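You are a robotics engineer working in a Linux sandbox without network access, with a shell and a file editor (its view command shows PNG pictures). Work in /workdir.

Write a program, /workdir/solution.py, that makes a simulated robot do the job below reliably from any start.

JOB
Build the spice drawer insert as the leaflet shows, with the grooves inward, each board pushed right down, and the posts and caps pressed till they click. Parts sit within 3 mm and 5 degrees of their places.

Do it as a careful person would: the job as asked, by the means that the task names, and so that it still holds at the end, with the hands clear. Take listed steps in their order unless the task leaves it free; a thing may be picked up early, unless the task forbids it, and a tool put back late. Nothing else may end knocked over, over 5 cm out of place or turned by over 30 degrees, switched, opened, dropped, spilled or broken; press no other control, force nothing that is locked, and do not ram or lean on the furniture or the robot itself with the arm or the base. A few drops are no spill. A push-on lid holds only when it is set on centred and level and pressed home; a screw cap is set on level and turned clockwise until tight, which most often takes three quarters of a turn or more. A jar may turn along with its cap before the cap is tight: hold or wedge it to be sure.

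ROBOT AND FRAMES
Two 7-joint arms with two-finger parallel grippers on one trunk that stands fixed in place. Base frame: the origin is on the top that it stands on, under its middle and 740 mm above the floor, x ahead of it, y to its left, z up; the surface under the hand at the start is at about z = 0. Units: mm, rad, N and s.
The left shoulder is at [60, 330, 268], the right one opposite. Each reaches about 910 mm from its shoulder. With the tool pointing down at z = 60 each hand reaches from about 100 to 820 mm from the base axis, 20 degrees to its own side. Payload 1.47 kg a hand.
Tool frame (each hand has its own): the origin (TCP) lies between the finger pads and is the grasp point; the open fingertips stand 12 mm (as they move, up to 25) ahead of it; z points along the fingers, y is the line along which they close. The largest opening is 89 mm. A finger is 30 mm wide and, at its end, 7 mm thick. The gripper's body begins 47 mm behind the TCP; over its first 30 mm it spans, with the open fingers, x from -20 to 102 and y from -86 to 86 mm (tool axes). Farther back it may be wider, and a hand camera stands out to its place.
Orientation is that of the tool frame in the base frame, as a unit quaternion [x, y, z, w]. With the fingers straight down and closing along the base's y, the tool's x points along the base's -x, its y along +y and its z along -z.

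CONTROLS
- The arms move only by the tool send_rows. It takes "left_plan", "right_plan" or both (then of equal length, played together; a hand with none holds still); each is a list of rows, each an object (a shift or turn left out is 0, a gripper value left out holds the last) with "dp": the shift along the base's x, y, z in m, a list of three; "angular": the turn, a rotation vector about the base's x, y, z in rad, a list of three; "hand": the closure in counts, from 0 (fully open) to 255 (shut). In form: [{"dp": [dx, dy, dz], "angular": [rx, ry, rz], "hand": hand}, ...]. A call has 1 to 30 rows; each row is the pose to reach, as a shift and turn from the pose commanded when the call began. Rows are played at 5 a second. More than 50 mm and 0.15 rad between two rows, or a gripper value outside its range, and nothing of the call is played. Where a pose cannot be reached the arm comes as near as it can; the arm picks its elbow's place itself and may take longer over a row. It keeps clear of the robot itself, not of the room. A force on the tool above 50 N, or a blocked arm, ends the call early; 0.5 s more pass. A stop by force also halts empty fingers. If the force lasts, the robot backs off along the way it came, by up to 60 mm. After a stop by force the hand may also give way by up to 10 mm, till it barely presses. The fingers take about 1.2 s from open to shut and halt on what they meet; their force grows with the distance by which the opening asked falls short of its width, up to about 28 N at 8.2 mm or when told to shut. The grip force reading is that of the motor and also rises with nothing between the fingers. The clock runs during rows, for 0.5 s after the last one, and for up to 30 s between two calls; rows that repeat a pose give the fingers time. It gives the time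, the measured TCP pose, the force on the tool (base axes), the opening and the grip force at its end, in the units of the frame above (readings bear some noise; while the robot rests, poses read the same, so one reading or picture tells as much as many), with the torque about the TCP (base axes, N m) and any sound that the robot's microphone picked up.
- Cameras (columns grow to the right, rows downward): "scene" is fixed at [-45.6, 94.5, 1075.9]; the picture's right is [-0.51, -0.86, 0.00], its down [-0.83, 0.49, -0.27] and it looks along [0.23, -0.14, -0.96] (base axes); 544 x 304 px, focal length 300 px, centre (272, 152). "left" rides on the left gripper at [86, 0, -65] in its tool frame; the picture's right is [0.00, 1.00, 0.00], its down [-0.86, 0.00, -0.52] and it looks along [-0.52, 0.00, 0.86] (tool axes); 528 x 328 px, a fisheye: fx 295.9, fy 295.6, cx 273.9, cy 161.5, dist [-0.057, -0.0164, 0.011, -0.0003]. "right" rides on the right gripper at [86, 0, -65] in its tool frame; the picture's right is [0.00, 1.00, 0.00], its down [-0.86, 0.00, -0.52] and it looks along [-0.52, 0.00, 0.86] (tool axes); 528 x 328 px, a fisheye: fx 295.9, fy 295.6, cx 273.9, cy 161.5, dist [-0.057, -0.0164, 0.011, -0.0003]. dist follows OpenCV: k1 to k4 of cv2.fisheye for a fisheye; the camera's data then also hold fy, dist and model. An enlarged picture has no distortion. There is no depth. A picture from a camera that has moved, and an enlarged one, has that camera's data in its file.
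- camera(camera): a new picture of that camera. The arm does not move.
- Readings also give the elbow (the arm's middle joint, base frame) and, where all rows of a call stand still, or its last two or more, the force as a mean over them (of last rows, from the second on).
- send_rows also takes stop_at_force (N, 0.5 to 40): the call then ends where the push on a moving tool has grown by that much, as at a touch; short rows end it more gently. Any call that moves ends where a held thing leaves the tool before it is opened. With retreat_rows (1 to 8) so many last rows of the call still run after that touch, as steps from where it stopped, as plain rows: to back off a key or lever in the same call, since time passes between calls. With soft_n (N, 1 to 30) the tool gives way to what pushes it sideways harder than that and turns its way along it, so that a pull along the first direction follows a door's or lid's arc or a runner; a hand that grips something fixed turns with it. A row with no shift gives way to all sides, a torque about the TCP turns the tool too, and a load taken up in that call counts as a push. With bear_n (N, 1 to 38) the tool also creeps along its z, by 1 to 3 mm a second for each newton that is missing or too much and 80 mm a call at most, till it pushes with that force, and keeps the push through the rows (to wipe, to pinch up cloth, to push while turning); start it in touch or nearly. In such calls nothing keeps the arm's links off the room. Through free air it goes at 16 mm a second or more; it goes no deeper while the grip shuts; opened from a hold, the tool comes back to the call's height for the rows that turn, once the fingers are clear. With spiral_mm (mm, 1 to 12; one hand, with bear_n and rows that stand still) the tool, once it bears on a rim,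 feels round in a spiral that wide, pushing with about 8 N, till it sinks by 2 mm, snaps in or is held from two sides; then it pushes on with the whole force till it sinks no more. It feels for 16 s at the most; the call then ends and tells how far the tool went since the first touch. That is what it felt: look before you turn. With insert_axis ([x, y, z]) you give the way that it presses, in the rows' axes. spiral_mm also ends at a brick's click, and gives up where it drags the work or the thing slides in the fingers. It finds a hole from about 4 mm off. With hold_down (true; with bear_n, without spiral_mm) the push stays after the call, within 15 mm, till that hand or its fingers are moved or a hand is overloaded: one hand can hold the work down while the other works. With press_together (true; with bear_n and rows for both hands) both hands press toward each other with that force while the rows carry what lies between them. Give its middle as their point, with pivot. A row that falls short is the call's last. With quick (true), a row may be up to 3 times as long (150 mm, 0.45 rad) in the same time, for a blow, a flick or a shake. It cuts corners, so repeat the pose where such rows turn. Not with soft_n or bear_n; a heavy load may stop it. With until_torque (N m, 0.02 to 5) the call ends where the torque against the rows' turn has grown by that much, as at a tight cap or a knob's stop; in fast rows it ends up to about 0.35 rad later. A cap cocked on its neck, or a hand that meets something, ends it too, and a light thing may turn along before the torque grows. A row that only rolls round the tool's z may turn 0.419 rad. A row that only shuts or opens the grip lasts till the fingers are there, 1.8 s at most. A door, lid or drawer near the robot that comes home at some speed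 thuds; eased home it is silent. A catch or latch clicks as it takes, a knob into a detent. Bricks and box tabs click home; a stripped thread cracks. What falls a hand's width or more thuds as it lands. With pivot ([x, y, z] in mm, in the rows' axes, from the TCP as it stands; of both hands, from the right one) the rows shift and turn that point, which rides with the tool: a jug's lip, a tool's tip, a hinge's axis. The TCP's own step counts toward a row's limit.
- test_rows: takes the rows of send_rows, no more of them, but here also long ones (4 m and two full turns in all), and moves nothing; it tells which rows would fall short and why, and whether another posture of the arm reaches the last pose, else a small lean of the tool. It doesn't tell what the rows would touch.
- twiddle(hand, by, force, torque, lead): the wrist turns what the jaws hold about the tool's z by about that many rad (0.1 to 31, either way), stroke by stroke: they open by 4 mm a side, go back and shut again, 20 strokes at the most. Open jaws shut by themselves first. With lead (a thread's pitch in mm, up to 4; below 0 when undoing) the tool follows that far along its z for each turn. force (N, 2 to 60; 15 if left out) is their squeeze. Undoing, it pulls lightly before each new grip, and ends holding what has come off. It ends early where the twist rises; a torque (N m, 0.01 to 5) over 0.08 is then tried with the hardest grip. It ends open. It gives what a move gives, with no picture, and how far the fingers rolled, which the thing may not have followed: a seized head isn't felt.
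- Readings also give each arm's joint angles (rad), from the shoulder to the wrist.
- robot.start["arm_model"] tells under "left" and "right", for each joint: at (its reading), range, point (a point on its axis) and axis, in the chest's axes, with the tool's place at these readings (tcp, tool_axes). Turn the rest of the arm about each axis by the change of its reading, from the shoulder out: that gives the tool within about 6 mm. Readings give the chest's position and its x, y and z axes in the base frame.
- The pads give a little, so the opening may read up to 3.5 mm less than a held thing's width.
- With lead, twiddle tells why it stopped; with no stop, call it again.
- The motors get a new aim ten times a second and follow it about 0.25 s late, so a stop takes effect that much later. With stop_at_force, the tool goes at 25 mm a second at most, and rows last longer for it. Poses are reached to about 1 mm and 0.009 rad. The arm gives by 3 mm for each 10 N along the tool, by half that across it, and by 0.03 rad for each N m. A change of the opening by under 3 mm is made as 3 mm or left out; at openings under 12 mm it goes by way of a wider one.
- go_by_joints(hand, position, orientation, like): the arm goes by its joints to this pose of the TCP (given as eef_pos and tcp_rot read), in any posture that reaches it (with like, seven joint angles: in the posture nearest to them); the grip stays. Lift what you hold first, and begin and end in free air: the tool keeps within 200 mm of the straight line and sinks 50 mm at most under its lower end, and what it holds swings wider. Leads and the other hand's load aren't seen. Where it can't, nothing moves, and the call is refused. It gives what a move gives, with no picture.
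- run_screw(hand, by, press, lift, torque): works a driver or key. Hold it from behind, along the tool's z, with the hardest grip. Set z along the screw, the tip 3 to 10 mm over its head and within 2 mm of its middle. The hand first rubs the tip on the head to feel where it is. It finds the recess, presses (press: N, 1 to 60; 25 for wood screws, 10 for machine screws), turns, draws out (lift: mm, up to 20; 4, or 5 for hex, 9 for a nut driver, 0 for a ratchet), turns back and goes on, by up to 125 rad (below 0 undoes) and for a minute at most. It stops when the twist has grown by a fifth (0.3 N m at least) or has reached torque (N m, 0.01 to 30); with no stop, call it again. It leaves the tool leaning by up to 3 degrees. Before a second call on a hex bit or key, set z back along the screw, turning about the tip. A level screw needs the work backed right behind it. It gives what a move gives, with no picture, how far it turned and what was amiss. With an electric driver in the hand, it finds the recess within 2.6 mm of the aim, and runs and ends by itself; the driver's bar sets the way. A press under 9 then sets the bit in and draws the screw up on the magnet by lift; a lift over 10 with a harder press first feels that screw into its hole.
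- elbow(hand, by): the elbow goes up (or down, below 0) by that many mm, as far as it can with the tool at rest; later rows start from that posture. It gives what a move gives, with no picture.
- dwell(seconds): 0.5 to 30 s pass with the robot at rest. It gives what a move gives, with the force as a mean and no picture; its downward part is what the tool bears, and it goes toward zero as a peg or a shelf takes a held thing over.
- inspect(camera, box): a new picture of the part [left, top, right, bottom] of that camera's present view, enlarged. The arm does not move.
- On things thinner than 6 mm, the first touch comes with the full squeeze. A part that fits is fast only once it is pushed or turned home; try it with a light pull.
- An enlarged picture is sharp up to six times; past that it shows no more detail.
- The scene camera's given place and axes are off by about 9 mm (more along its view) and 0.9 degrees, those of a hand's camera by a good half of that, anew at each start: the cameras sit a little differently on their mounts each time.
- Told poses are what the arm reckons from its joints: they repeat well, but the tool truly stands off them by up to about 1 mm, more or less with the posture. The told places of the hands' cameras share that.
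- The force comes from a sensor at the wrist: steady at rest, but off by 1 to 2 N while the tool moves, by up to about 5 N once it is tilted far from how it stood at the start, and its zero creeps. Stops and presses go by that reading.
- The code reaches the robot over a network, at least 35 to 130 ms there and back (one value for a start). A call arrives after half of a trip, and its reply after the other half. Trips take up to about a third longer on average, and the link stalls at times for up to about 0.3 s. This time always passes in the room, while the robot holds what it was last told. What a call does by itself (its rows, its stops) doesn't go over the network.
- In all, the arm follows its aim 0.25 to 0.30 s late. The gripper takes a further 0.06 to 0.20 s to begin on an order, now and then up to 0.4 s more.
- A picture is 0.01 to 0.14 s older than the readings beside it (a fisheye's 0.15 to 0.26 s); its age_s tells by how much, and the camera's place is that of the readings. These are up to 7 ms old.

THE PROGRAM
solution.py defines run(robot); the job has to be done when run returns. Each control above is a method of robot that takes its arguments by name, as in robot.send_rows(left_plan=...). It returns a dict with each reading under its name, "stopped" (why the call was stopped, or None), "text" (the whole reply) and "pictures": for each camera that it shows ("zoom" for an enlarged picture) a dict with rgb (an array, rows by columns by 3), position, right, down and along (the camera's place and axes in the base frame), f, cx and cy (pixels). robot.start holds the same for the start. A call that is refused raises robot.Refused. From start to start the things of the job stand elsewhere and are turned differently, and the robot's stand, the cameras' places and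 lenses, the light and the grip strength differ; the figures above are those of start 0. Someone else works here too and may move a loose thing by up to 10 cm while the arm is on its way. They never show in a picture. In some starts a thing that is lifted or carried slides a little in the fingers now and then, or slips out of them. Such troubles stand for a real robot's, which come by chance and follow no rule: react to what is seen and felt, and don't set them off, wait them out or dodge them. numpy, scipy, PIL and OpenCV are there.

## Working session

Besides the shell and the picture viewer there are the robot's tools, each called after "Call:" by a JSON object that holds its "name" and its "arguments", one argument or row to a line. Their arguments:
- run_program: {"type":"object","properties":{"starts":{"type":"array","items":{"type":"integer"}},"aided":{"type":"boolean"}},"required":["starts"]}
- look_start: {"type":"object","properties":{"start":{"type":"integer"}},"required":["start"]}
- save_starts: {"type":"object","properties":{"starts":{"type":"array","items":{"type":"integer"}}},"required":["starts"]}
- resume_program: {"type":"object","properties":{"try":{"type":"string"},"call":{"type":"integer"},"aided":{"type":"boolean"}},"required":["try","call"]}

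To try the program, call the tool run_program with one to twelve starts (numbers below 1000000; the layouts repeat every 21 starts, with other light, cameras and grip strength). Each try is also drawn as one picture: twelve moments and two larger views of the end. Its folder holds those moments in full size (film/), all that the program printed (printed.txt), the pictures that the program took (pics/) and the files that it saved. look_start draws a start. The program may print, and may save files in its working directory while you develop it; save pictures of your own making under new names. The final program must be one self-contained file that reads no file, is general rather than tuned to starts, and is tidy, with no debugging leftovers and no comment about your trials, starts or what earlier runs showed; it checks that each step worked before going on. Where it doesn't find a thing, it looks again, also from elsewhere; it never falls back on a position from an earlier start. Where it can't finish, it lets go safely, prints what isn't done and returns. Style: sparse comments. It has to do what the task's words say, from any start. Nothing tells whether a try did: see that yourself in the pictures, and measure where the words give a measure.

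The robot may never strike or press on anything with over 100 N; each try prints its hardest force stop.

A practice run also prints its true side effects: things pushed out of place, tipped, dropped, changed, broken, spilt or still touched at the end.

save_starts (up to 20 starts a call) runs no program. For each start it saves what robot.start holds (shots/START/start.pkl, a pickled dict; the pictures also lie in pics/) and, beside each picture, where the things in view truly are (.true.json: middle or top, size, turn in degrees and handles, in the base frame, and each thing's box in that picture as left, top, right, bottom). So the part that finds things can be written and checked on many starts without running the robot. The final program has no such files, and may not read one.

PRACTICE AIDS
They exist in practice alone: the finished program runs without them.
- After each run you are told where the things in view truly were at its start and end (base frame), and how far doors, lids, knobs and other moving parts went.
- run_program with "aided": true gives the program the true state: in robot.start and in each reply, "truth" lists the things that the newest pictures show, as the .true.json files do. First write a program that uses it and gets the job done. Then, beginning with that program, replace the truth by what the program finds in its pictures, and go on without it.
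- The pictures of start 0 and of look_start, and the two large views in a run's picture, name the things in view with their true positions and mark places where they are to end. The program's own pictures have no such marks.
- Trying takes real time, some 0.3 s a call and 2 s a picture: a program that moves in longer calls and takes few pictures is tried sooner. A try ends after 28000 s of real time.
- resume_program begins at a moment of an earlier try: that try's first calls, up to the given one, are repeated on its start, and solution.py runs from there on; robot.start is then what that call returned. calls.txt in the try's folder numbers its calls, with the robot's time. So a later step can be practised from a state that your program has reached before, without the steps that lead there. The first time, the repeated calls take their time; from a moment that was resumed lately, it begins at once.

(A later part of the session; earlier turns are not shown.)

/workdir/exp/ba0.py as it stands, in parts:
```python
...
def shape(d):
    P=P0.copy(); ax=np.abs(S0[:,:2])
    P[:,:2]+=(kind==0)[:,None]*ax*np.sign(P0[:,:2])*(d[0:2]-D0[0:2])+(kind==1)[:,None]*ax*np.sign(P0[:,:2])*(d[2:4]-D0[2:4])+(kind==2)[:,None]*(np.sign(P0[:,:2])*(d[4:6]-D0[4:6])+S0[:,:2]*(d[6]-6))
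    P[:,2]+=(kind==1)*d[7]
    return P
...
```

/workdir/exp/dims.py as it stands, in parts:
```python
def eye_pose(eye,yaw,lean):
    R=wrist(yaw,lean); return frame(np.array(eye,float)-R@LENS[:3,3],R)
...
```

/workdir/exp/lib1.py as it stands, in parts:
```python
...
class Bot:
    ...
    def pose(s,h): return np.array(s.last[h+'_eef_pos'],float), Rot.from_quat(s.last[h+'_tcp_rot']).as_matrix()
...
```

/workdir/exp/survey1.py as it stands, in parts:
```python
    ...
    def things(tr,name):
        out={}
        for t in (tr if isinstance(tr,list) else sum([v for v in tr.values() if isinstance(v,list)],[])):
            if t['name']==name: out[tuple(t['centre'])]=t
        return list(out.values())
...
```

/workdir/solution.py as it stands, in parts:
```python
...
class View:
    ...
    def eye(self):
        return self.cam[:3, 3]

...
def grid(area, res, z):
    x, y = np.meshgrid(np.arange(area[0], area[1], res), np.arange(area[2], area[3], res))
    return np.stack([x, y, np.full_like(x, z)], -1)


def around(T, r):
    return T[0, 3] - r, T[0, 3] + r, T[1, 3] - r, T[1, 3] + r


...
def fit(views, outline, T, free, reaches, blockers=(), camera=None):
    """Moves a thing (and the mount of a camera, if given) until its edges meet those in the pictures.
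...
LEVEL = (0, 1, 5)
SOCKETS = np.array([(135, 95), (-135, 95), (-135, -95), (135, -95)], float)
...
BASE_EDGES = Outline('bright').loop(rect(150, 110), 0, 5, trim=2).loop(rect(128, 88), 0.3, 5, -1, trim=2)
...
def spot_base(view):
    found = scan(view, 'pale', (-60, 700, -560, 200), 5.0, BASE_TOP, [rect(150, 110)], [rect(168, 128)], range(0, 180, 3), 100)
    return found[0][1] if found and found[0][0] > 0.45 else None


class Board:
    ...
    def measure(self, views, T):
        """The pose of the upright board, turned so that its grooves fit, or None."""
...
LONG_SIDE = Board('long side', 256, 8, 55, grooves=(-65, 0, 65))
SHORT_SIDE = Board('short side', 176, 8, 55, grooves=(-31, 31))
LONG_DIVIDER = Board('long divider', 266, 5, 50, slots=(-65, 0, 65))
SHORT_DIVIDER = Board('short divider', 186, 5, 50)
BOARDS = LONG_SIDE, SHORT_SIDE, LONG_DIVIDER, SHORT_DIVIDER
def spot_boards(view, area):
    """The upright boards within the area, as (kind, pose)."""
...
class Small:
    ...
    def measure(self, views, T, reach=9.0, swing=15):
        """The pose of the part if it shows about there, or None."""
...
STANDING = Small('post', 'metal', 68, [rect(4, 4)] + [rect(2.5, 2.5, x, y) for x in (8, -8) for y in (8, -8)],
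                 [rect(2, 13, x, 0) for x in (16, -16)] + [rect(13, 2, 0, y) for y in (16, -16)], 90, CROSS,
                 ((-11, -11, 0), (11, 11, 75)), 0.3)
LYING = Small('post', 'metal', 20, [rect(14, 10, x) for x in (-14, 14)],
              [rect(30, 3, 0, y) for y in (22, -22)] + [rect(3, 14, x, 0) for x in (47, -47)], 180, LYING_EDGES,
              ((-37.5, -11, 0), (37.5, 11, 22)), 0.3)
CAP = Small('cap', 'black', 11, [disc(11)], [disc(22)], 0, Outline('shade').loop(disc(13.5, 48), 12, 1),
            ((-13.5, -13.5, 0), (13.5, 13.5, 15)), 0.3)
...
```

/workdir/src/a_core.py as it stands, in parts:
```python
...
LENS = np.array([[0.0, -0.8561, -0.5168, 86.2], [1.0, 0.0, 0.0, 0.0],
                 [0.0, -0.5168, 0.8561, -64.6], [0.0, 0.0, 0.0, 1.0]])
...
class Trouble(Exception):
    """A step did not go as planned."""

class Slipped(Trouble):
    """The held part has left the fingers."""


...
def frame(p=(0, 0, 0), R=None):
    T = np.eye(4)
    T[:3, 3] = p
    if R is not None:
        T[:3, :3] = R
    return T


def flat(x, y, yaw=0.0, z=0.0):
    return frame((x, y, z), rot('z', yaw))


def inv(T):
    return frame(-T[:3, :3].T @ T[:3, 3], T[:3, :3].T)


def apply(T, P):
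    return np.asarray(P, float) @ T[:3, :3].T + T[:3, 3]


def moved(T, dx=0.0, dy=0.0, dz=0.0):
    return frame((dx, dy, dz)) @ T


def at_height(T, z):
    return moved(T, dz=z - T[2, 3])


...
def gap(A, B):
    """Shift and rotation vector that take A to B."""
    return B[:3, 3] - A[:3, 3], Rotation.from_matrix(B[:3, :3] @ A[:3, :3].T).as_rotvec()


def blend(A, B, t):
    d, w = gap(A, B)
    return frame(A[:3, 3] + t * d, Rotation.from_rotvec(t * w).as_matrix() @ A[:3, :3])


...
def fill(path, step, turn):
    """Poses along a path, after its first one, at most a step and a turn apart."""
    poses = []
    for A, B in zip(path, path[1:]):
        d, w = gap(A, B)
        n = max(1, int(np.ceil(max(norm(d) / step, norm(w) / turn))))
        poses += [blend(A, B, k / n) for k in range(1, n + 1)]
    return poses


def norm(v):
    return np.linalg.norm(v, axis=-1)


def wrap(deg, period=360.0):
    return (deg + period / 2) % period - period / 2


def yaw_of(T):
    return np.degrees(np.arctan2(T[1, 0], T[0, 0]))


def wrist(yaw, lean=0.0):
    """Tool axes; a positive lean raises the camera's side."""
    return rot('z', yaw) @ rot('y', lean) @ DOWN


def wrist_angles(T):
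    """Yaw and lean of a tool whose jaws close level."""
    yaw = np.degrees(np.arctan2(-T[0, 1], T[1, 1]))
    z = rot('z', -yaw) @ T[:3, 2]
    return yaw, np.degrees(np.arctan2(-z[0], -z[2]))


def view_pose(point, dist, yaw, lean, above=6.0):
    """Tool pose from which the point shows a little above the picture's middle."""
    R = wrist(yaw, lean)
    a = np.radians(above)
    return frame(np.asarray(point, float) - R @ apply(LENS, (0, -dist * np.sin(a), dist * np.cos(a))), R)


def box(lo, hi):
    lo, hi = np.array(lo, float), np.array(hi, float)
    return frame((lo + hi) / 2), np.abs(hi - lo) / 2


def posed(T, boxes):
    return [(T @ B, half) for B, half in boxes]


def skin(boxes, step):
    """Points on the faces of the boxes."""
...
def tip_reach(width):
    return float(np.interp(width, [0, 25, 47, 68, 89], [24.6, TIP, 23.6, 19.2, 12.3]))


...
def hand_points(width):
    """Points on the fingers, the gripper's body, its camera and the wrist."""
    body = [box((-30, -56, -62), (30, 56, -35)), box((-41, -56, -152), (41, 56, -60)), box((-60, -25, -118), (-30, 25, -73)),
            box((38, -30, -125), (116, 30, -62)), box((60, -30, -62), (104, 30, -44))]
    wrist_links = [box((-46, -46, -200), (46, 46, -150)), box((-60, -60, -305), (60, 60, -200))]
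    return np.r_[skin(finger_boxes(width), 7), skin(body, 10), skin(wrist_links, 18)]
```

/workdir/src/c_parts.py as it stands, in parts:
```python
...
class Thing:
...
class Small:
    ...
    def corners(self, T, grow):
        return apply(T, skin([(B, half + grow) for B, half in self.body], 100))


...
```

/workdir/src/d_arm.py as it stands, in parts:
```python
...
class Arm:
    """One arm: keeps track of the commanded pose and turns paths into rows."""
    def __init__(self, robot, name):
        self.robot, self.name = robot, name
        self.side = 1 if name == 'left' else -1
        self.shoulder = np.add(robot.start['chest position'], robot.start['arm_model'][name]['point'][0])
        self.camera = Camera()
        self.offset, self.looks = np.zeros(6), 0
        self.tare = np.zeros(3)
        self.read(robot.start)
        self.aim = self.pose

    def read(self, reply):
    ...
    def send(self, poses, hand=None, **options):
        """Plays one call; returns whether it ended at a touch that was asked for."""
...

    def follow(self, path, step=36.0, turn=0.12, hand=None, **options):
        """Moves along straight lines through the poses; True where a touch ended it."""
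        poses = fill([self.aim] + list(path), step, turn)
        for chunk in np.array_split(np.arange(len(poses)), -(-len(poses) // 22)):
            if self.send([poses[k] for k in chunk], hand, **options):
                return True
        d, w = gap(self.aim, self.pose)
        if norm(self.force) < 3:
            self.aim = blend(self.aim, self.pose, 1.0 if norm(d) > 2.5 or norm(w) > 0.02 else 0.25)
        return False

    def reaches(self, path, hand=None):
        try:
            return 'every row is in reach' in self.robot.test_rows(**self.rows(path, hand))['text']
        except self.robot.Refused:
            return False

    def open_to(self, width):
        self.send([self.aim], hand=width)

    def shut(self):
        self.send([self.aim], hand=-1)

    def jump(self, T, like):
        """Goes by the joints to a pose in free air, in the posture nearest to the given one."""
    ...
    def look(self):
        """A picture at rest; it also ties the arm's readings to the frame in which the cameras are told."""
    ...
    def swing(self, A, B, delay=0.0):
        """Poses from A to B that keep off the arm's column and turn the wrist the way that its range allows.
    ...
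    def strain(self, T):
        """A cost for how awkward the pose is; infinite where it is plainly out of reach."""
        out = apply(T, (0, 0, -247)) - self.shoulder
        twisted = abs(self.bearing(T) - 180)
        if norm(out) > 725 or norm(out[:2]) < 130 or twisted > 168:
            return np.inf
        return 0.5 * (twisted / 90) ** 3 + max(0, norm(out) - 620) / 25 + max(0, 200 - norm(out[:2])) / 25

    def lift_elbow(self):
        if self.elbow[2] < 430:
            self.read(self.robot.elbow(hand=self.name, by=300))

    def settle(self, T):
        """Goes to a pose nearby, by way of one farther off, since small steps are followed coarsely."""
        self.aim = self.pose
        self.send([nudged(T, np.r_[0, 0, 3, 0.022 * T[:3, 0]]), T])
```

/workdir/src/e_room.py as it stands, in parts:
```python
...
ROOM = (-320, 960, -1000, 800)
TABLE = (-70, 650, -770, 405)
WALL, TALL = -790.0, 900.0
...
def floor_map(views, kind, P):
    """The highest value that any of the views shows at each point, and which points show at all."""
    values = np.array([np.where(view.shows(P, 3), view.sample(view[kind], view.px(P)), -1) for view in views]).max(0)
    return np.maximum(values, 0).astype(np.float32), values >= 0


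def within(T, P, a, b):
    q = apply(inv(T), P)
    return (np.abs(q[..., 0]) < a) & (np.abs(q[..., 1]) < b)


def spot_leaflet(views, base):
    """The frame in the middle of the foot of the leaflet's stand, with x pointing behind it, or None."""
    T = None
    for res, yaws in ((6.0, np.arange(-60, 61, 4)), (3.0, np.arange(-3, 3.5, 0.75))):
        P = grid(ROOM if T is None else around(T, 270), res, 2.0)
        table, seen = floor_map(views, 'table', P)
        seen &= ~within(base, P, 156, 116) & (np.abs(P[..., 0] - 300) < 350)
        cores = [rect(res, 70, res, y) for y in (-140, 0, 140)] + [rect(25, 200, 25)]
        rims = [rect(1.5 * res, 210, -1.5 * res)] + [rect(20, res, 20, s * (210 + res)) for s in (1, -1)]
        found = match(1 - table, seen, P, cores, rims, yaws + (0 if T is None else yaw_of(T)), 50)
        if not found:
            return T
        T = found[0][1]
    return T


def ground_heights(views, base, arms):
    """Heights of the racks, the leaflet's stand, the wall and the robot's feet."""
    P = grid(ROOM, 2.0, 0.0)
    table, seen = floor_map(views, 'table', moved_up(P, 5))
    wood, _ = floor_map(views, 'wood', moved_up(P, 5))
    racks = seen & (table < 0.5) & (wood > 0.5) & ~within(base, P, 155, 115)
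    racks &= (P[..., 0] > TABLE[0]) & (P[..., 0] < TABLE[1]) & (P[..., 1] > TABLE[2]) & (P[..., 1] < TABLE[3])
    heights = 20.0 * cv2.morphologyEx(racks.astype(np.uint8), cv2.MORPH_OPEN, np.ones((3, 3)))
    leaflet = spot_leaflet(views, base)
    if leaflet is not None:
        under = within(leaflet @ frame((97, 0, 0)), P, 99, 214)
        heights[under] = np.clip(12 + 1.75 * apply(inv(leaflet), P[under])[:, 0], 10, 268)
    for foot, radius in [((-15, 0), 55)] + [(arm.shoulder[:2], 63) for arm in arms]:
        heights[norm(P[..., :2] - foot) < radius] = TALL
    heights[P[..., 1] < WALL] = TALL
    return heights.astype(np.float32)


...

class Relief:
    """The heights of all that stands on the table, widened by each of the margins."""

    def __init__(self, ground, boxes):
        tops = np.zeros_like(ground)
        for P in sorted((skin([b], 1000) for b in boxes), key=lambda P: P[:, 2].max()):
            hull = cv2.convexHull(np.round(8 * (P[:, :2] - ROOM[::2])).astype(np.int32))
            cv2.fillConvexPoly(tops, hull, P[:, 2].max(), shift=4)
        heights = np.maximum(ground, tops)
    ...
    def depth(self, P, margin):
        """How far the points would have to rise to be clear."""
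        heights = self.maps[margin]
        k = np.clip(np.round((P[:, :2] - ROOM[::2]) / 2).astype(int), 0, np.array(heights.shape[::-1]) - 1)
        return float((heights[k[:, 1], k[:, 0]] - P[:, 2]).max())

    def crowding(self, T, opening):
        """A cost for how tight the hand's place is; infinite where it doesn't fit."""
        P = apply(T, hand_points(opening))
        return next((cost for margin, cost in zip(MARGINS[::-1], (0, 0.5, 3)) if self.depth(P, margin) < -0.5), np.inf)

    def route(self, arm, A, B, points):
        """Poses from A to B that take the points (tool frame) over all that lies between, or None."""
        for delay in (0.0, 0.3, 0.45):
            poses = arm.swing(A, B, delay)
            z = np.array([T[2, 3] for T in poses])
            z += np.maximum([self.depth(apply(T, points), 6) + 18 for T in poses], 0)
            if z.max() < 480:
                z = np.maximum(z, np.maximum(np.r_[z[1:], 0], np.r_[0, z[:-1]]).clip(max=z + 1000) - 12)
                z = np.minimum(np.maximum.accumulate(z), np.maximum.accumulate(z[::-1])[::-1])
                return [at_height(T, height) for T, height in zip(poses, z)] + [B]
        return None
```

View /workdir/tmp/s.png

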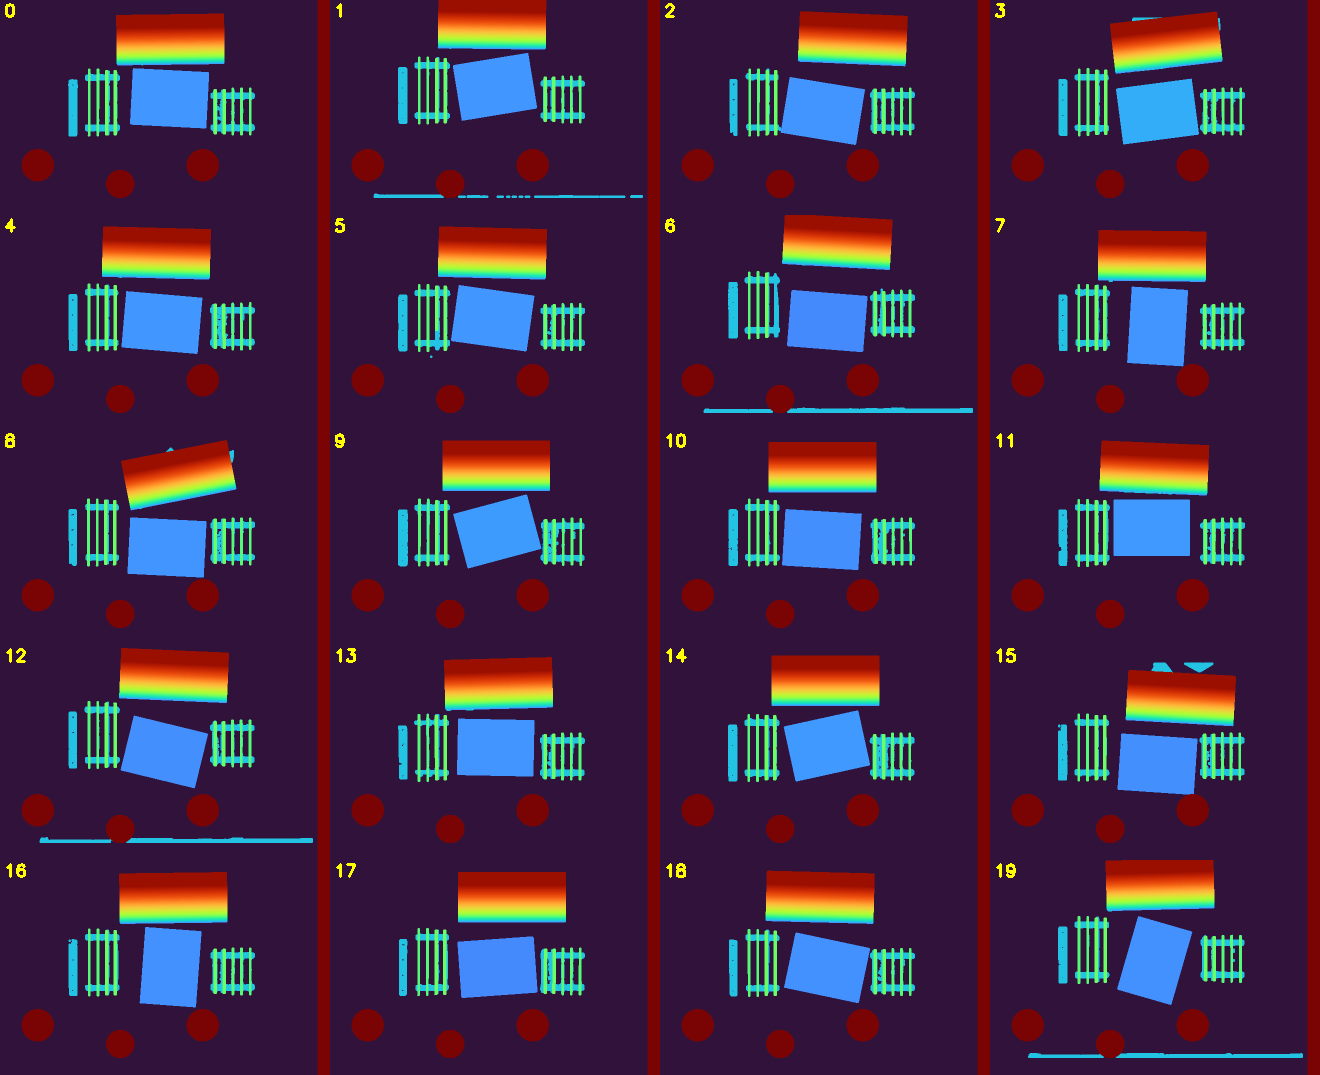

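```bash
cd /workdir && python - <<'E'
s=open('src/e_room.py').read()
i=s.index('def ground_heights'); j=s.index('class Relief')
s=s[:i]+'''def ground_heights(arms, views=(), base=None):
    """Heights of the wall, the robot's feet and, as far as the views show them, the racks and the leaflet's stand."""
    P = grid(ROOM, 2.0, 0.0)
    heights = np.zeros(P.shape[:2], np.float32)
    if views:
        Q = grid(TABLE, 4.0, 5.0) + (1, 1, 0)
        racks = (floor_map(views, 'table', Q)[0] < 0.5) & (floor_map(views, 'wood', Q)[0] > 0.5) & ~within(base, Q, 156, 116)
        racks = cv2.morphologyEx(racks.repeat(2, 0).repeat(2, 1).astype(np.uint8), cv2.MORPH_OPEN, np.ones((3, 3)))
        heights[(TABLE[2] - ROOM[2]) // 2:, (TABLE[0] - ROOM[0]) // 2:][:racks.shape[0], :racks.shape[1]] = 20 * racks
        leaflet = spot_leaflet(views, base)
        if leaflet is not None:
            under = within(leaflet @ frame((97, 0, 0)), P, 99, 214)
            heights[under] = np.clip(12 + 1.75 * apply(inv(leaflet), P[under])[:, 0], 10, 268)
    for foot, radius in [((-15, 0), 55)] + [(arm.shoulder[:2], 63) for arm in arms]:
        heights[norm(P[..., :2] - foot) < radius] = TALL
    heights[P[..., 1] < WALL] = TALL
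    return heights


'''+s[j:]
i=s.index('    def route')
s=s[:i]+'''    def route(self, arm, A, B, points):
        """Poses from A to B that take the points (tool frame) over all that lies between, or None."""
        for delay in (0.0, 0.3, 0.45):
            poses = arm.swing(A, B, delay)
            depths = np.array([[self.depth(apply(T, points), margin) for margin in (12, 2)] for T in poses])
            z = [T[2, 3] for T in poses] + np.maximum(np.where(depths[:, 0] < 300, *depths.T) + 15, 0)
            if z.max() < 480:
                z = np.maximum(z, np.maximum(np.r_[z[1:], 0], np.r_[0, z[:-1]]) - 10)
                z = np.minimum(np.maximum.accumulate(z), np.maximum.accumulate(z[::-1])[::-1])
                return [at_height(T, height) for T, height in zip(poses, z)] + [B]
        return None
'''
s=s.replace("P = grid(ROOM if T is None else around(T, 270), res, 2.0)","P = grid((0, 800, -800, 440) if T is None else around(T, 260), res, 2.0)")
open('src/e_room.py','w').write(s)
s=open('src/d_arm.py').read()
s=s.replace("""        self.tare = np.zeros(3)
""","""        self.tare = np.zeros(3)
        self.load, self.parked = None, False
""")
s=s.replace("def follow(self, path, step=36.0, turn=0.12,","def follow(self, path, step=36.0, turn=0.14,")
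s=s.replace("""        poses = fill([self.aim] + list(path), step, turn)
""","""        poses = fill([self.aim] + list(path), step, turn) or [self.aim]
""")
open('src/d_arm.py','w').write(s)
s=open('src/a_core.py').read()
s=s.replace("n = max(1, int(np.ceil(max(norm(d) / step, norm(w) / turn))))","n = int(np.ceil(max(norm(d) / step, norm(w) / turn) - 1e-6))")
s=s.replace('''class Slipped(Trouble):''','''class Lost(Trouble):
    """A part is not where it was last seen."""


class Slipped(Lost):''')
s=s.replace('''def blend(''','''def near(A, B, mm, deg):
    d, w = gap(A, B)
    return norm(d) <= mm and norm(w) <= np.radians(deg)


def blend(''')
s=s.replace('''def view_pose(''','''def eye_pose(eye, yaw, lean):
    R = wrist(yaw, lean)
    return frame(np.asarray(eye, float) - R @ LENS[:3, 3], R)


def view_pose(''')
open('src/a_core.py','w').write(s)
E
cat > src/f_job.py <<'E'
# ---------------------------------------------------------------- the bench

OPEN = 89
POSTURE = (0, -0.4, 0, 2.0, 0, 1.5, -1.57)
SURVEY = {'right': [((310, -185, 12), 430, -90), ((335, 70, 50), 320, -90), ((300, -450, 50), 300, -90),
                    ((430, -570, 0), 400, -110), ((130, -600, 0), 400, -160)],
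          'left': [((150, 170, 0), 420, 70), ((440, 200, 0), 420, 90)]}
CALIBRATION = {'right': [((70, -90, 300), -60, 30), ((-60, -10, 290), -25, 0), ((0, 130, 300), -90, 0),
                         ((-30, 60, 230), -120, 35), ((110, 0, 260), -175, 0), ((40, -50, 210), -130, 40)],
               'left': [((-40, 110, 300), 20, 20), ((0, 60, 240), 90, 35), ((-20, 130, 300), -90, 0),
                        ((90, 20, 280), 170, 10)]}


class Bench:
    """Knows where things are, and moves the hands among them."""

    def __init__(self, robot):
        self.arms = self.left, self.right = Arm(robot, 'left'), Arm(robot, 'right')
        self.ground = ground_heights(self.arms)
        self.base, self.loose, self.fitted = None, [], []

    def boxes(self):
        boxes = [b for thing in self.loose for b in posed(thing.pose, thing.kind.body)]
        return boxes + [b for thing in self.fitted for b in posed(self.base @ thing.pose, thing.kind.body)]

    def relief(self):
        return Relief(self.ground, self.boxes() + ([] if self.base is None else posed(self.base, BASE_BODY)))

    def go(self, arm, T, hand=None):
        """Takes a hand, with what it holds, over everything to the pose."""
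        self.park(self.arms[arm is self.left])
        self.travel(arm, T, hand)

    def travel(self, arm, T, hand=None):
        arm.parked = False
        arm.lift_elbow()
        points = hand_points(round(max(arm.width, hand or 0)))
        if arm.load:
            points = np.r_[points, skin(posed(arm.load.pose, arm.load.kind.body), 6)]
        path = self.relief().route(arm, arm.aim, T, points)
        if path is None:
            raise Trouble('there is no clear way')
        arm.follow(path, hand=hand)

    def park(self, arm):
        if not arm.parked:
            self.travel(arm, frame((270, 500 * arm.side, 330), wrist(130 * arm.side)))
            arm.parked = True

    def reachable(self, arm, T, opening, relief):
        path = relief.route(arm, arm.aim, moved(T, dz=60), hand_points(opening))
        if path is None:
            return False
        inward = (arm.shoulder - T[:3, 3]) * (1, 1, 0)
        path = path[:-1:len(path) // 20 + 2] + [path[-1], T, moved(T, *(3 * inward / norm(inward)))]
        return arm.reaches(path, None if arm.load else opening)

    def wake(self):
        for arm in self.arms:
            x, y, _ = arm.pose[:3, 3]
            arm.follow([frame((min(x, 380), y, 370), arm.pose[:3, :3])], 45, hand=OPEN)
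        for arm in self.arms:
            arm.jump(frame((330, 330 * arm.side, 350), wrist(90 * arm.side)), POSTURE)

    def tour(self, arm, poses):
        """Pictures from those of the poses that the arm can take."""
        views, relief = [], self.relief()
        self.park(self.arms[arm is self.left])
        for T in poses:
            if relief.crowding(T, OPEN) == 0 and self.reachable(arm, T, OPEN, relief):
                self.travel(arm, T, OPEN)
                views.append(arm.look())
        return views

    def survey(self, turn=0):
        return [view for arm in (self.left, self.right) for view in self.tour(
            arm, [view_pose(point, dist, yaw + turn, 24) for point, dist, yaw in SURVEY[arm.name]][::-arm.side])]

    def get_to_know(self):
        """Finds the base, learns how the cameras sit, maps the table and finds the parts."""
        views = self.survey()
        self.base = next((T for T in map(spot_base, views[2:]) if T is not None), None)
        if self.base is None:
            raise Lost('the base was not found')
        self.ground = ground_heights(self.arms, views, self.base)
        self.note(views, ())
        for arm in (self.left, self.right):
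            poses = [eye_pose(self.base[:3, 3] + offset, yaw, lean) for offset, yaw, lean in CALIBRATION[arm.name]]
            more = self.tour(arm, poses)
            base, share = fit(more, BASE_EDGES, self.base, (0, 1, 2, 5), (14, 11, 8, 5, 3, 2, 1.2, 1.2), camera=arm.camera)
            log('cal', arm.name, len(more), base[:3, 3], round(yaw_of(base), 2), round(share, 2), arm.camera.mount)
            if share < 0.7:
                raise Lost('the base did not show clearly')
            self.base = base
        self.ground = ground_heights(self.arms, views, self.base)
        self.note(views, (LYING, STANDING, CAP))

    def floor(self, kind, T):
        """The height of what a post or cap rests on there."""
        if within(self.base, T[:3, 3], 150, 110):
            return self.base[2, 3]
        x, y = np.round((T[:2, 3] - ROOM[::2]) / 2).astype(int)
        return 2.0 if kind is STANDING and self.ground[y - 8:y + 9, x - 8:x + 9].max() > 0 else 0.0

    def note(self, views, kinds):
        """Lists the loose parts anew."""
        found = []
        for view in views:
            x, y, _ = view.eye
            area = max(x - 260, TABLE[0]), min(x + 260, TABLE[1]), max(y - 240, TABLE[2]), min(y + 240, TABLE[3])
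            if kinds and view.eye[2] < 390:
                found += [(2.0, thing) for thing in spot_boards(view, area)]
            for kind in kinds:
                found += [(score - norm(T[:2, 3] - (x, y)) / 1000, Thing(kind, at_height(T, self.floor(kind, T))))
                          for score, T in kind.spot(view, area)]
        self.loose = []
        for _, thing in sorted(found, key=lambda f: -f[0]):
            x, y = thing.pose[:2, 3]
            taken = [other.pose for other in self.loose] + [self.base @ other.pose for other in self.fitted]
            if self.ground[round((y - ROOM[2]) / 2), round((x - ROOM[0]) / 2)] <= 20 and all(
                    norm(T[:2, 3] - (x, y)) > 22 for T in taken):
                self.loose.append(thing)

    def track(self, arm, view):
        """Measures the base anew; tells whether it shows where it was."""
        blockers = self.boxes() + (posed(view.tool @ arm.load.pose, arm.load.kind.body) if arm.load else [])
        base, share = fit([view], BASE_EDGES, self.base, LEVEL, (4, 2, 1.2, 1), blockers)
        log('track', gap(self.base, base)[0], round(yaw_of(base) - yaw_of(self.base), 2), round(share, 2))
        if share > 0.6:
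            self.base = base
        return share > 0.6

    def examine(self, arm, kind, T):
        """The pose of a part that is expected about there, or None."""
        view = arm.look()
        if kind in BOARDS:
            return kind.measure(view, T)
        zoom = arm.zoom(view, kind.corners(T, 8))
        if zoom is None:
            return None
        turns = tuple(yaw_of(T) + np.arange(-12, 13, 4)) if kind is not CAP else (yaw_of(T),)
        starts = [Q for _, Q in kind.spot(zoom, around(T, 65), T[2, 3], 1, 1.0, turns) if norm(gap(T, Q)[0]) < 12]
        seen = next((Q for Q in (kind.measure(zoom, Q) for Q in starts + [T]) if Q is not None), None)
        log('examine', kind.name, len(starts), None if seen is None else (gap(T, seen)[0], round(wrap(yaw_of(seen) - yaw_of(T)), 1)), data=(kind.__class__.__name__, T, seen))
        return seen


# ---------------------------------------------------------------- the job

POST_SEATS = [flat(x, y, 0, -11) for x, y in SOCKETS]
CAP_SEATS = [flat(x, y, 0, 55) for x, y in SOCKETS]
BOARD_SEATS = ([(LONG_SIDE, flat(0, y, 180 * (y > 0), 55)) for y in (95, -95)]
               + [(SHORT_SIDE, flat(x, 0, 90 * np.sign(x), 55)) for x in (135, -135)]
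               + [(LONG_DIVIDER, flat(0, y, 0, 50)) for y in (31, -31)]
               + [(SHORT_DIVIDER, flat(x, 0, 90, 50)) for x in (0, 65, -65)])


class Job(Bench):

    def ranked(self, arm, relief, items, grip, opening):
        """The items, (tag, pose of the part), at which the hand fits, as [cost, tool pose, tag, pose, reachable]."""
        out = []
        for tag, T in items:
            cost = arm.strain(T @ grip)
            if cost < np.inf:
                out.append([cost + relief.crowding(T @ grip, opening), T @ grip, tag, T, None])
        return sorted((row for row in out if row[0] < np.inf), key=lambda row: row[0])

    def plan(self, arm, things, targets):
        """The thing and the grasp with which it is best taken to one of the targets, or None."""
        relief, kind = self.relief(), things[0].kind
        sources = [(thing, thing.pose @ turn) for thing in things for turn in kind.turns]
        targets = [(None, T) for T in targets]
        options = [(grasp, self.ranked(arm, relief, sources, grasp.pose, grasp.opening),
                    self.ranked(arm, relief, targets, grasp.pose, kind.width + 9)) for grasp in kind.grasps]
        for _ in range(60):
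            options = [option for option in options if option[1] and option[2]]
            if not options:
                break
            grasp, picks, places = min(options, key=lambda o: o[0].cost + o[1][0][0] + o[2][0][0])
            for rows, opening in ((places, kind.width + 9), (picks, grasp.opening)):
                rows[0][4] = rows[0][4] or self.reachable(arm, rows[0][1], opening, relief)
                if not rows[0][4]:
                    del rows[0]
                    break
            else:
                thing, thing.pose = picks[0][2:4]
                log('plan', arm.name, kind.name, _, np.round([grasp.cost, picks[0][0], places[0][0]], 1), np.round(wrist_angles(picks[0][1])), np.round(wrist_angles(places[0][1])))
                return thing, grasp
        return None

    def pick(self, arm, things, targets):
        """Lifts one of the things so that it can be brought to one of the targets; False if that is not possible."""
        self.park(self.arms[arm is self.left])
        for _ in range(4):
            choice = self.plan(arm, things, targets)
            if choice is None:
                return False
            thing, grasp = choice
            kind = thing.kind
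            self.go(arm, moved(thing.pose @ grasp.pose, dz=105 if kind in BOARDS else 70), OPEN)
            expected, seen = thing.pose, self.examine(arm, kind, thing.pose)
            if seen is None:
                raise Lost(f'a {kind.name} is not where it was')
            thing.pose = seen
            if near(seen, expected, 8, 12):
                break
        else:
            raise Lost(f'a {kind.name} does not show clearly')
        T = thing.pose @ grasp.pose
        arm.open_to(grasp.opening)
        arm.follow([moved(T, dz=42)])
        arm.follow([T], 5, stop_at_force=6)
        if not near(arm.pose, T, 3, 2):
            raise Lost(f'the fingers met something on the way to a {kind.name}')
        off = inv(arm.pose) @ T
        arm.shut()
        log('grip', kind.name, arm.width, off[:3, 3], arm.force)
        if not -4.5 < arm.width - kind.width < 1.5:
            raise Lost(f'the fingers did not close on a {kind.name}')
        self.loose.remove(thing)
        arm.load = Thing(kind, frame(off[:3, 3] * (1, 0, 1)) @ inv(grasp.pose))
        arm.follow([moved(arm.aim, dz=30)], 8)
        return True

    def bring(self, arm, targets, height):
        """Carries the load to a height above the target that suits best, and gives that target's index."""
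        relief, opening = self.relief(), arm.load.kind.width + 9
        for _, T, k, *_ in self.ranked(arm, relief, enumerate(targets), inv(arm.load.pose), opening)[:16]:
            if self.reachable(arm, T, opening, relief):
                self.go(arm, moved(T, dz=height))
                return k
        raise Trouble(f'the {arm.load.kind.name} cannot be brought to its place')

    def align(self, arm, seat, height, tolerance):
        """Brings the load to a height above its seat, going by what the camera shows; gives the tool's final goal."""
        for _ in range(4):
            view = arm.look()
            if not self.track(arm, view):
                raise Lost('the base is not where it was')
            load = arm.load
            if load.kind in BOARDS:
                T, share = fit([view], load.kind.edges, view.tool @ load.pose, (0, 1, 2, 4, 5), (4, 2, 1, 0.6))
                log('in hand', *gap(load.pose, inv(view.tool) @ T) * np.array([[1], [1000]]), round(share, 2), data=(load.kind.name, load.pose))
                if share > 0.6:
                    load.pose = inv(view.tool) @ T
            goal = self.base @ seat @ inv(load.pose)
            d, w = gap(arm.pose, moved(goal, dz=height))
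            log('align', d, 1000 * w)
            if norm(d[:2]) + 100 * norm(w) < tolerance and abs(d[2]) < 2:
                return moved(arm.aim, dz=goal[2, 3] - arm.pose[2, 3])
            if abs(d[2]) > 10:
                arm.follow([moved(goal, dz=height + 4)], 25)
            arm.settle(moved(goal, dz=height))
        return goal

    def lower(self, arm, goal, force):
        """Goes down toward the goal until something resists; gives the height that is left."""
        arm.follow([moved(goal, dz=-2)], 5, stop_at_force=force)
        log('lower', round(arm.pose[2, 3] - goal[2, 3], 1), arm.force, arm.torque, 'snap' in arm.text)
        return arm.pose[2, 3] - goal[2, 3]

    def press(self, arm, force, lowest):
        """Presses down in steps up to the force; tells whether that clicked."""
        for _ in range(12):
            if 'snap' in arm.text or arm.force[2] > force - 2 or arm.pose[2, 3] < lowest:
                break
            arm.send([moved(arm.aim, dz=-float(np.clip((force - arm.force[2]) / 4, 1.2, 2.2)))])
            log('press', round(arm.pose[2, 3], 1), arm.force, 'snap' in arm.text)
        return 'snap' in arm.text

    def release(self, arm, rise=70):
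        if arm.force[2] > 8:
            arm.send([moved(arm.aim, dz=(arm.force[2] - 4) / 5)])
        width, arm.load = arm.load.kind.width, None
        arm.open_to(width + 9)
        arm.follow([moved(arm.aim, dz=rise)], 14)

    def stand_post(self):
        """Lifts a lying post and stands it on the base's cork."""
        spots = [flat(x, y, yaw) for x, y in ((0, 0), (50, 0), (-50, 0)) for yaw in range(0, 360, 30)]
        posts = [thing for thing in self.loose if thing.kind is LYING]
        for arm in self.arms:
            if posts and self.pick(arm, posts, [self.base @ spot @ LYING.upright for spot in spots]):
                break
        else:
            raise Lost('no post can be taken')
        spot = spots[self.bring(arm, [self.base @ spot @ LYING.upright for spot in spots], 20)]
        goal = self.base @ spot @ LYING.upright @ inv(arm.load.pose)
        arm.follow([moved(goal, dz=8)], 10)
        self.lower(arm, moved(goal, dz=-4), 2.5)
        self.release(arm)
        self.loose.append(Thing(STANDING, self.base @ spot))

    def fit_post(self, seat):
        arm, seats = self.right, [seat @ turn for turn in STANDING.turns]
        if not any(thing.kind is STANDING for thing in self.loose):
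            self.stand_post()
        if not self.pick(arm, [thing for thing in self.loose if thing.kind is STANDING], [self.base @ T for T in seats]):
            raise Trouble('a socket is out of reach')
        seat = seats[self.bring(arm, [self.base @ T for T in seats], 70)]
        goal = self.align(arm, seat, 15, 1.0)
        if self.lower(arm, goal, 4) > 8:
            arm.send([arm.aim] * 3, bear_n=12, spiral_mm=5, insert_axis=[0, 0, -1])
            log('spiral', arm.text.split('\n')[-1])
        clicked = self.press(arm, 44, goal[2, 3] - 12)
        self.release(arm)
        arm.open_to(OPEN)
        seen = self.examine(arm, STANDING, self.base @ seat)
        log('post', clicked, seen is not None)
        self.fitted.append(Thing(STANDING, seat))

    def fit_board(self, kind, seat):
        arm, seats = self.right, [seat @ turn for turn in kind.turns]
        boards = [thing for thing in self.loose if thing.kind is kind]
        if not boards or not self.pick(arm, boards, [self.base @ T for T in seats]):
            raise Lost(f'no {kind.name} can be taken')
        seat = seats[self.bring(arm, [self.base @ T for T in seats], 90)]
        goal = self.align(arm, seat, 60, 0.5 if kind.grooves else 1.0)
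        if self.lower(arm, goal, 5) > 3:
            raise Trouble('board stuck')
        self.press(arm, 14, goal[2, 3] - 3)
        self.release(arm)
        self.fitted.append(Thing(kind, seat))
        view = arm.look()
        T, share = fit([view], kind.edges, self.base @ seat, (0, 1, 2, 4, 5), (3, 1.5, 1))
        log('board', kind.name, *gap(self.base @ seat, T) * np.array([[1], [1000]]), round(share, 2))

    def fit_cap(self, seat):
        arm, seats = self.right, [seat @ turn for turn in CAP.turns]
        caps = [thing for thing in self.loose if thing.kind is CAP]
        if not caps or not self.pick(arm, caps, [self.base @ T for T in seats]):
            raise Lost('no cap can be taken')
        seat = seats[self.bring(arm, [self.base @ T for T in seats], 45)]
        goal = self.align(arm, seat, 12, 1.0)
        if self.lower(arm, goal, 4) > 6.5:
            arm.send([arm.aim] * 3, bear_n=12, spiral_mm=5, insert_axis=[0, 0, -1])
            log('spiral', arm.text.split('\n')[-1])
        clicked = self.press(arm, 44, goal[2, 3] - 3)
        self.release(arm)
        arm.open_to(OPEN)
        seen = self.examine(arm, CAP, self.base @ seat)
        log('cap', clicked, seen is not None)
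        self.fitted.append(Thing(CAP, seat))

    def make_room(self):
        """Slides the base a little where a corner lies too close to the arm's column."""
        arm, relief = self.right, Relief(self.ground, self.boxes())
        rim = skin([box((-150, -110, 6), (150, 110, 6))], 5)
        rim = rim[~within(np.eye(4), rim, 149, 109)]

        def worth(T):
            room = norm(apply(T, np.c_[SOCKETS, np.zeros(4)])[:, :2] - arm.shoulder[:2]).min()
            return min(room, 160) - 0.1 * norm(gap(self.base, T)[0]) - 0.3 * abs(wrap(yaw_of(T) - yaw_of(self.base)))

        poses = [moved(self.base @ flat(0, 0, yaw), dx, dy) for yaw in range(-18, 19, 3)
                 for dx in range(-44, 45, 4) for dy in range(-44, 45, 4) if np.hypot(dx, dy) <= 44]
        for T in sorted(poses, key=worth, reverse=True):
            if worth(T) < worth(self.base) + 10:
                return
            if relief.depth(apply(T, rim), 6) < 0 and relief.depth(apply(T, rim * (1, 1, 2)), 12) < 0 and all(
                    relief.depth(apply(blend(self.base, T, t), rim), 2) < 0 for t in (0.5, 0.75)):
                break
        log('slide', round(worth(self.base)), round(worth(T)), gap(self.base, T))
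        hands = [frame(self.base[:3, 3] + (0, 0, tip_reach(OPEN)), wrist(yaw)) for yaw in range(-180, 180, 30)]
        relief = self.relief()
        hand = min(hands, key=lambda H: sum(arm.strain(Q) + relief.crowding(moved(Q, dz=3), OPEN) for Q in (H, T @ inv(self.base) @ H)))
        self.go(arm, moved(hand, dz=12), OPEN)
        self.lower(arm, moved(hand, dz=-3), 3)
        arm.send([arm.aim] * 3, bear_n=20)
        arm.follow([T @ inv(self.base) @ arm.aim], 4, 0.03, bear_n=20)
        arm.follow([moved(arm.aim, dz=30)], 8)
        view, = self.tour(arm, [view_pose(T[:3, 3], 330, -100, 24)])
        self.base = at_height(spot_base(view), self.base[2, 3])
        self.base = fit([view], BASE_EDGES, self.base, LEVEL, (8, 5, 3))[0]
        self.track(arm, view)
        log('slid', gap(T, self.base), round(worth(self.base)))

    def build(self):
        self.wake()
        self.get_to_know()
        log('loose', sorted(collections.Counter(t.kind.name + t.kind.__class__.__name__[0] for t in self.loose).items()))
        self.make_room()
        for seat in POST_SEATS:
            self.fit_post(seat)
        for kind, seat in BOARD_SEATS:
            self.fit_board(kind, seat)
        for seat in CAP_SEATS:
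            self.fit_cap(seat)
        for arm in self.arms:
            self.park(arm)


def run(robot):
    job = Job(robot)
    try:
        job.build()
    except Trouble as why:
        print('not done:', why)
        log('TROUBLE', why, job.right.text, job.left.text[-300:])
E
cat > exp/devwrap.py <<'E'


# ---- dev wrapper
import pickle as _pk, time as _tm
np.set_printoptions(precision=2, suppress=True, linewidth=220, legacy='1.25')
class _Rec:
    def __init__(s, robot):
        s._r=robot; s.start=robot.start; s.Refused=robot.Refused; s._f=open('calls.pkl','wb'); s._n=0; s._t=0
        s._log=open('log.txt','w'); s._d=open('data.pkl','wb'); s._truth=None
        _pk.dump(('start',{},s._pack(robot.start)),s._f)
    def _pack(s,r):
        r=dict(r); r['pictures']={k:dict(p,rgb=cv2.imencode('.png',p['rgb'])[1]) for k,p in (r.get('pictures') or {}).items()}
        return r
    def __getattr__(s,name):
        fn=getattr(s._r,name)
        def call(**kw):
            s._n+=1
            try: r=fn(**kw)
            except s.Refused as e:
                _pk.dump((name,kw,str(e)),s._f); s._f.flush(); log('refused',name,e); raise
            s._t=r.get('t',s._t)
            if r.get('stopped') and 'as much as was asked' not in r['stopped']: log('STOP',r['stopped'])
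            for l in r['text'].split('\n'):
                if name!='test_rows' and ('heard' in l or 'leant' in l or 'out of reach' in l): log('   ',l)
            _pk.dump((name,kw,s._pack(r)),s._f); s._f.flush()
            return r
        return call
def log(*a,data=None):
    print(REC._n,'%.0fs'%REC._t,*a,file=REC._log,flush=True)
    if data is not None: _pk.dump((REC._n,a[0],data,{k:(c.mount.copy(),c.table) for k,c in _CAMS.items()}),REC._d); REC._d.flush()
_CAMS={}
_init=Arm.__init__
def _arm_init(self,robot,name): _init(self,robot,name); _CAMS[name]=self.camera
Arm.__init__=_arm_init
_run=run
def run(robot):
    global REC
    REC=_Rec(robot); t=_tm.time(); c=_tm.process_time()
    try: _run(REC)
    finally: log('real %.0f s, cpu %.0f s'%(_tm.time()-t,_tm.process_time()-c))
E
cat > mk.sh <<'E'
#!/bin/bash
cd /workdir; cat src/[a-z]*.py $@ exp/devwrap.py > solution.py; python -m py_compile solution.py; wc -l solution.py
E
chmod +x mk.sh; for f in src/*.py; do sed -i -e :a -e '/^\n*$/{$d;N;ba' -e '}' $f; printf '\n\n' >> $f; done; echo "def log(*a,**k): pass" >> exp/data.py; ./mk.sh
```

```text
1312 solution.py
```

Call:
{"name": "run_program", "arguments": {
  "starts": [0],
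  "aided": true
}}

```text
start 0: the program ran to its end; ended at 181 s after 127 calls; force stops 0; side effects: sp post3 is still touched; sp long1 is still touched; picture: runs/019_start0/film.png
truly, at the start (base frame, mm): insert base middle [328.0, -197.0, 6.0], turned -93.0 degrees; long side middle [310.0, 55.0, 28.0], turned 0.0 degrees; short side middle [275.0, -380.0, 28.0], turned 0.0 degrees; long divider middle [310.0, 125.0, 25.0], turned 0.0 degrees; long side middle [310.0, 20.0, 28.0], turned 0.0 degrees; short side middle [275.0, -415.0, 28.0], turned -180.0 degrees; long divider middle [310.0, 90.0, 25.0], turned 0.0 degrees; short divider middle [275.0, -450.0, 25.0], turned 0.0 degrees; short divider middle [275.0, -485.0, 25.0], turned 0.0 degrees; short divider middle [275.0, -520.0, 25.0], turned 0.0 degrees; corner post middle [59.0, 183.0, 11.0], turned 180.0 degrees; post cap middle [190.0, -614.0, 8.0], turned 159.0 degrees; corner post middle [190.0, 273.0, 11.0], turned -7.0 degrees; post cap middle [262.0, -566.0, 8.0], turned -88.0 degrees; corner post middle [320.0, 190.0, 39.0], turned -90.0 degrees; post cap middle [316.0, -585.0, 8.0], turned -41.0 degrees
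truly, at the end (base frame, mm): insert base middle [328.0, -197.0, 6.0], turned -93.0 degrees; long side middle [310.0, 55.0, 28.0], turned 0.0 degrees; short side middle [275.0, -380.0, 28.0], turned 0.0 degrees; long divider middle [310.0, 125.0, 25.0], turned 0.0 degrees; short side middle [275.0, -415.0, 28.0], turned -180.0 degrees; long divider middle [310.0, 90.0, 25.0], turned 0.0 degrees; short divider middle [275.0, -450.0, 25.0], turned 0.0 degrees; short divider middle [275.0, -485.0, 25.0], turned 0.0 degrees; short divider middle [275.0, -520.0, 25.0], turned 0.0 degrees; corner post middle [59.0, 183.0, 11.0], turned 180.0 degrees; post cap middle [190.0, -614.0, 8.0], turned 159.0 degrees; corner post middle [190.0, 273.0, 11.0], turned -7.0 degrees; post cap middle [262.0, -566.0, 8.0], turned -88.0 degrees; post cap middle [316.0, -585.0, 8.0], turned -41.0 degrees; corner post middle [322.0, -257.0, 65.0], turned 117.0 degrees; post cap middle [415.0, -616.0, 8.0], turned -129.0 degrees
not done: stopped in row 3 (left hand): the arm was blocked (forearm on something outside); the commanded pose is now the measured one
```

```bash
cd /workdir && cat runs/019_start0/log.txt
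```

```text
44 63s cal left 4 [ 326.76 -196.93   11.18] 87.15 1.0 [ 0.48  0.72  7.03 -4.3  -1.85 -7.86]
66 92s cal right 5 [ 327.47 -197.74   11.64] 87.06 1.0 [ 8.73 -2.65 -0.75 10.72 -0.03 -6.58]
66 92s loose [('capC', 4), ('long dividerB', 2), ('long sideB', 2), ('postL', 1), ('postS', 1), ('short dividerB', 3), ('short sideB', 2)]
68 92s plan right post 0 [0.  0.5 0. ] [-90.  -0.] [-93.  -0.]
69 108s     right hand out of reach, approached as far as the arm can: row 1
73 113s examine post 1 (array([0.82, 0.76, 0.  ]), -0.3)
77 120s grip post 22.0 [ 0.32 -0.67  0.14] [0.1 0.  0.2]
82 125s track [0.26 0.37 0.  ] -0.0 1.0
82 125s align [  0.21  -0.1  -55.12] [-0.04  0.23 -0.77]
86 129s track [ 0.3  -0.14  0.  ] -0.06 0.99
86 129s align [1.42 0.37 0.35] [ 0.36  1.06 -2.62]
89 131s track [-0.04 -0.15  0.  ] 0.03 1.0
89 131s align [-0.25 -0.77  0.16] [-0.14 -5.76  0.28]
92 134s track [-0.13 -0.01  0.  ] -0.02 1.0
92 134s align [-0.    0.2  -0.12] [ 3.56  2.72 -0.39]
93 136s lower 2.4 [-0.1 -0.3  1.8] [-0.02  0.    0.  ] False
94 136s press 64.9 [-1.3 -1.2  6.3] False
95 137s press 64.8 [-1.7 -2.6 11.7] False
96 138s     heard: snap
96 138s press 63.6 [-3.4 -6.1 16.9] True
103 145s examine post 1 (array([ 0.03, -0.65, -0.  ]), -0.0)
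103 145s post True True
106 150s plan left post 0 [0.  1.5 0. ] [-80. -22.] [117.  68.]
111 157s examine post 1 (array([1.31, 1.66, 0.  ]), -179.0)
113 157s plan left post 0 [0.  0.7 0. ] [101. -22.] [117.  68.]
118 165s examine post 1 (array([-0.96,  0.6 ,  0.  ]), -0.2)
122 172s grip post 22.0 [-0.15  0.12 -0.18] [0.6 1.  0.3]
126 180s     the left forearm leant on something, up to 5 N
127 181s STOP stopped in row 3 (left hand): the arm was blocked (forearm on something outside); the commanded pose is now the measured one
127 181s     the left forearm leant on something, up to 88 N
127 181s TROUBLE stopped in row 3 (left hand): the arm was blocked (forearm on something outside); the commanded pose is now the measured one t: 149.7
left_eef_pos: [270.7, 500.7, 329.4]
left_tcp_rot: [0.906, -0.424, 0.0, 0.0]
left_ft_force: [0.1, -0.1, -0.4]
left_wrist_torque: [0.01, 0.02, 0.0]
left_grip_width: 88.7
left_grip_force: 0.1
left_joint angles: [0.379, -0.984, -0.609, 2.318, -0.503, 1.696, -0.935]
left_elbow: [-134.0, 438.9, 465.8]
right_eef_pos: [269.9, -499.9, 330.3]
right_tcp_rot: [0.907, 0.42, 0.0, -0.001]
right_ft_force: [0.0, -0.5, 0.1]
right_wrist_torque: [0.07, 0.01, 0.0]
right_grip_width: 88.7
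right_grip_force: 0.0
right_joint angles: [0.967, -1.391, -0.667, 2.248, -0.77, 2.08, -0.485]
right_elbow: [-72.9, -579.8, 361.1]
right joints allow a turn about the tool's z of: [6.109, -2.967]
chest position: [-0.0, -0.0, 267.8]
chest axes: [[1.0, 0.0, 0.0], [0.0, 1.0, 0.0], [0.0, 0.0, 1.0]] up to 88 N
chest position: [-0.0, -0.0, 267.8]
chest axes: [[1.0, 0.0, 0.0], [0.0, 1.0, 0.0], [0.0, 0.0, 1.0]]
hardest press of base, trunk or arm so far: 88 N
stops so far: 1
stopped in row 3 (left hand): the arm was blocked (forearm on something outside); the commanded pose is now the measured one
127 181s real 205 s, cpu 19 s
```

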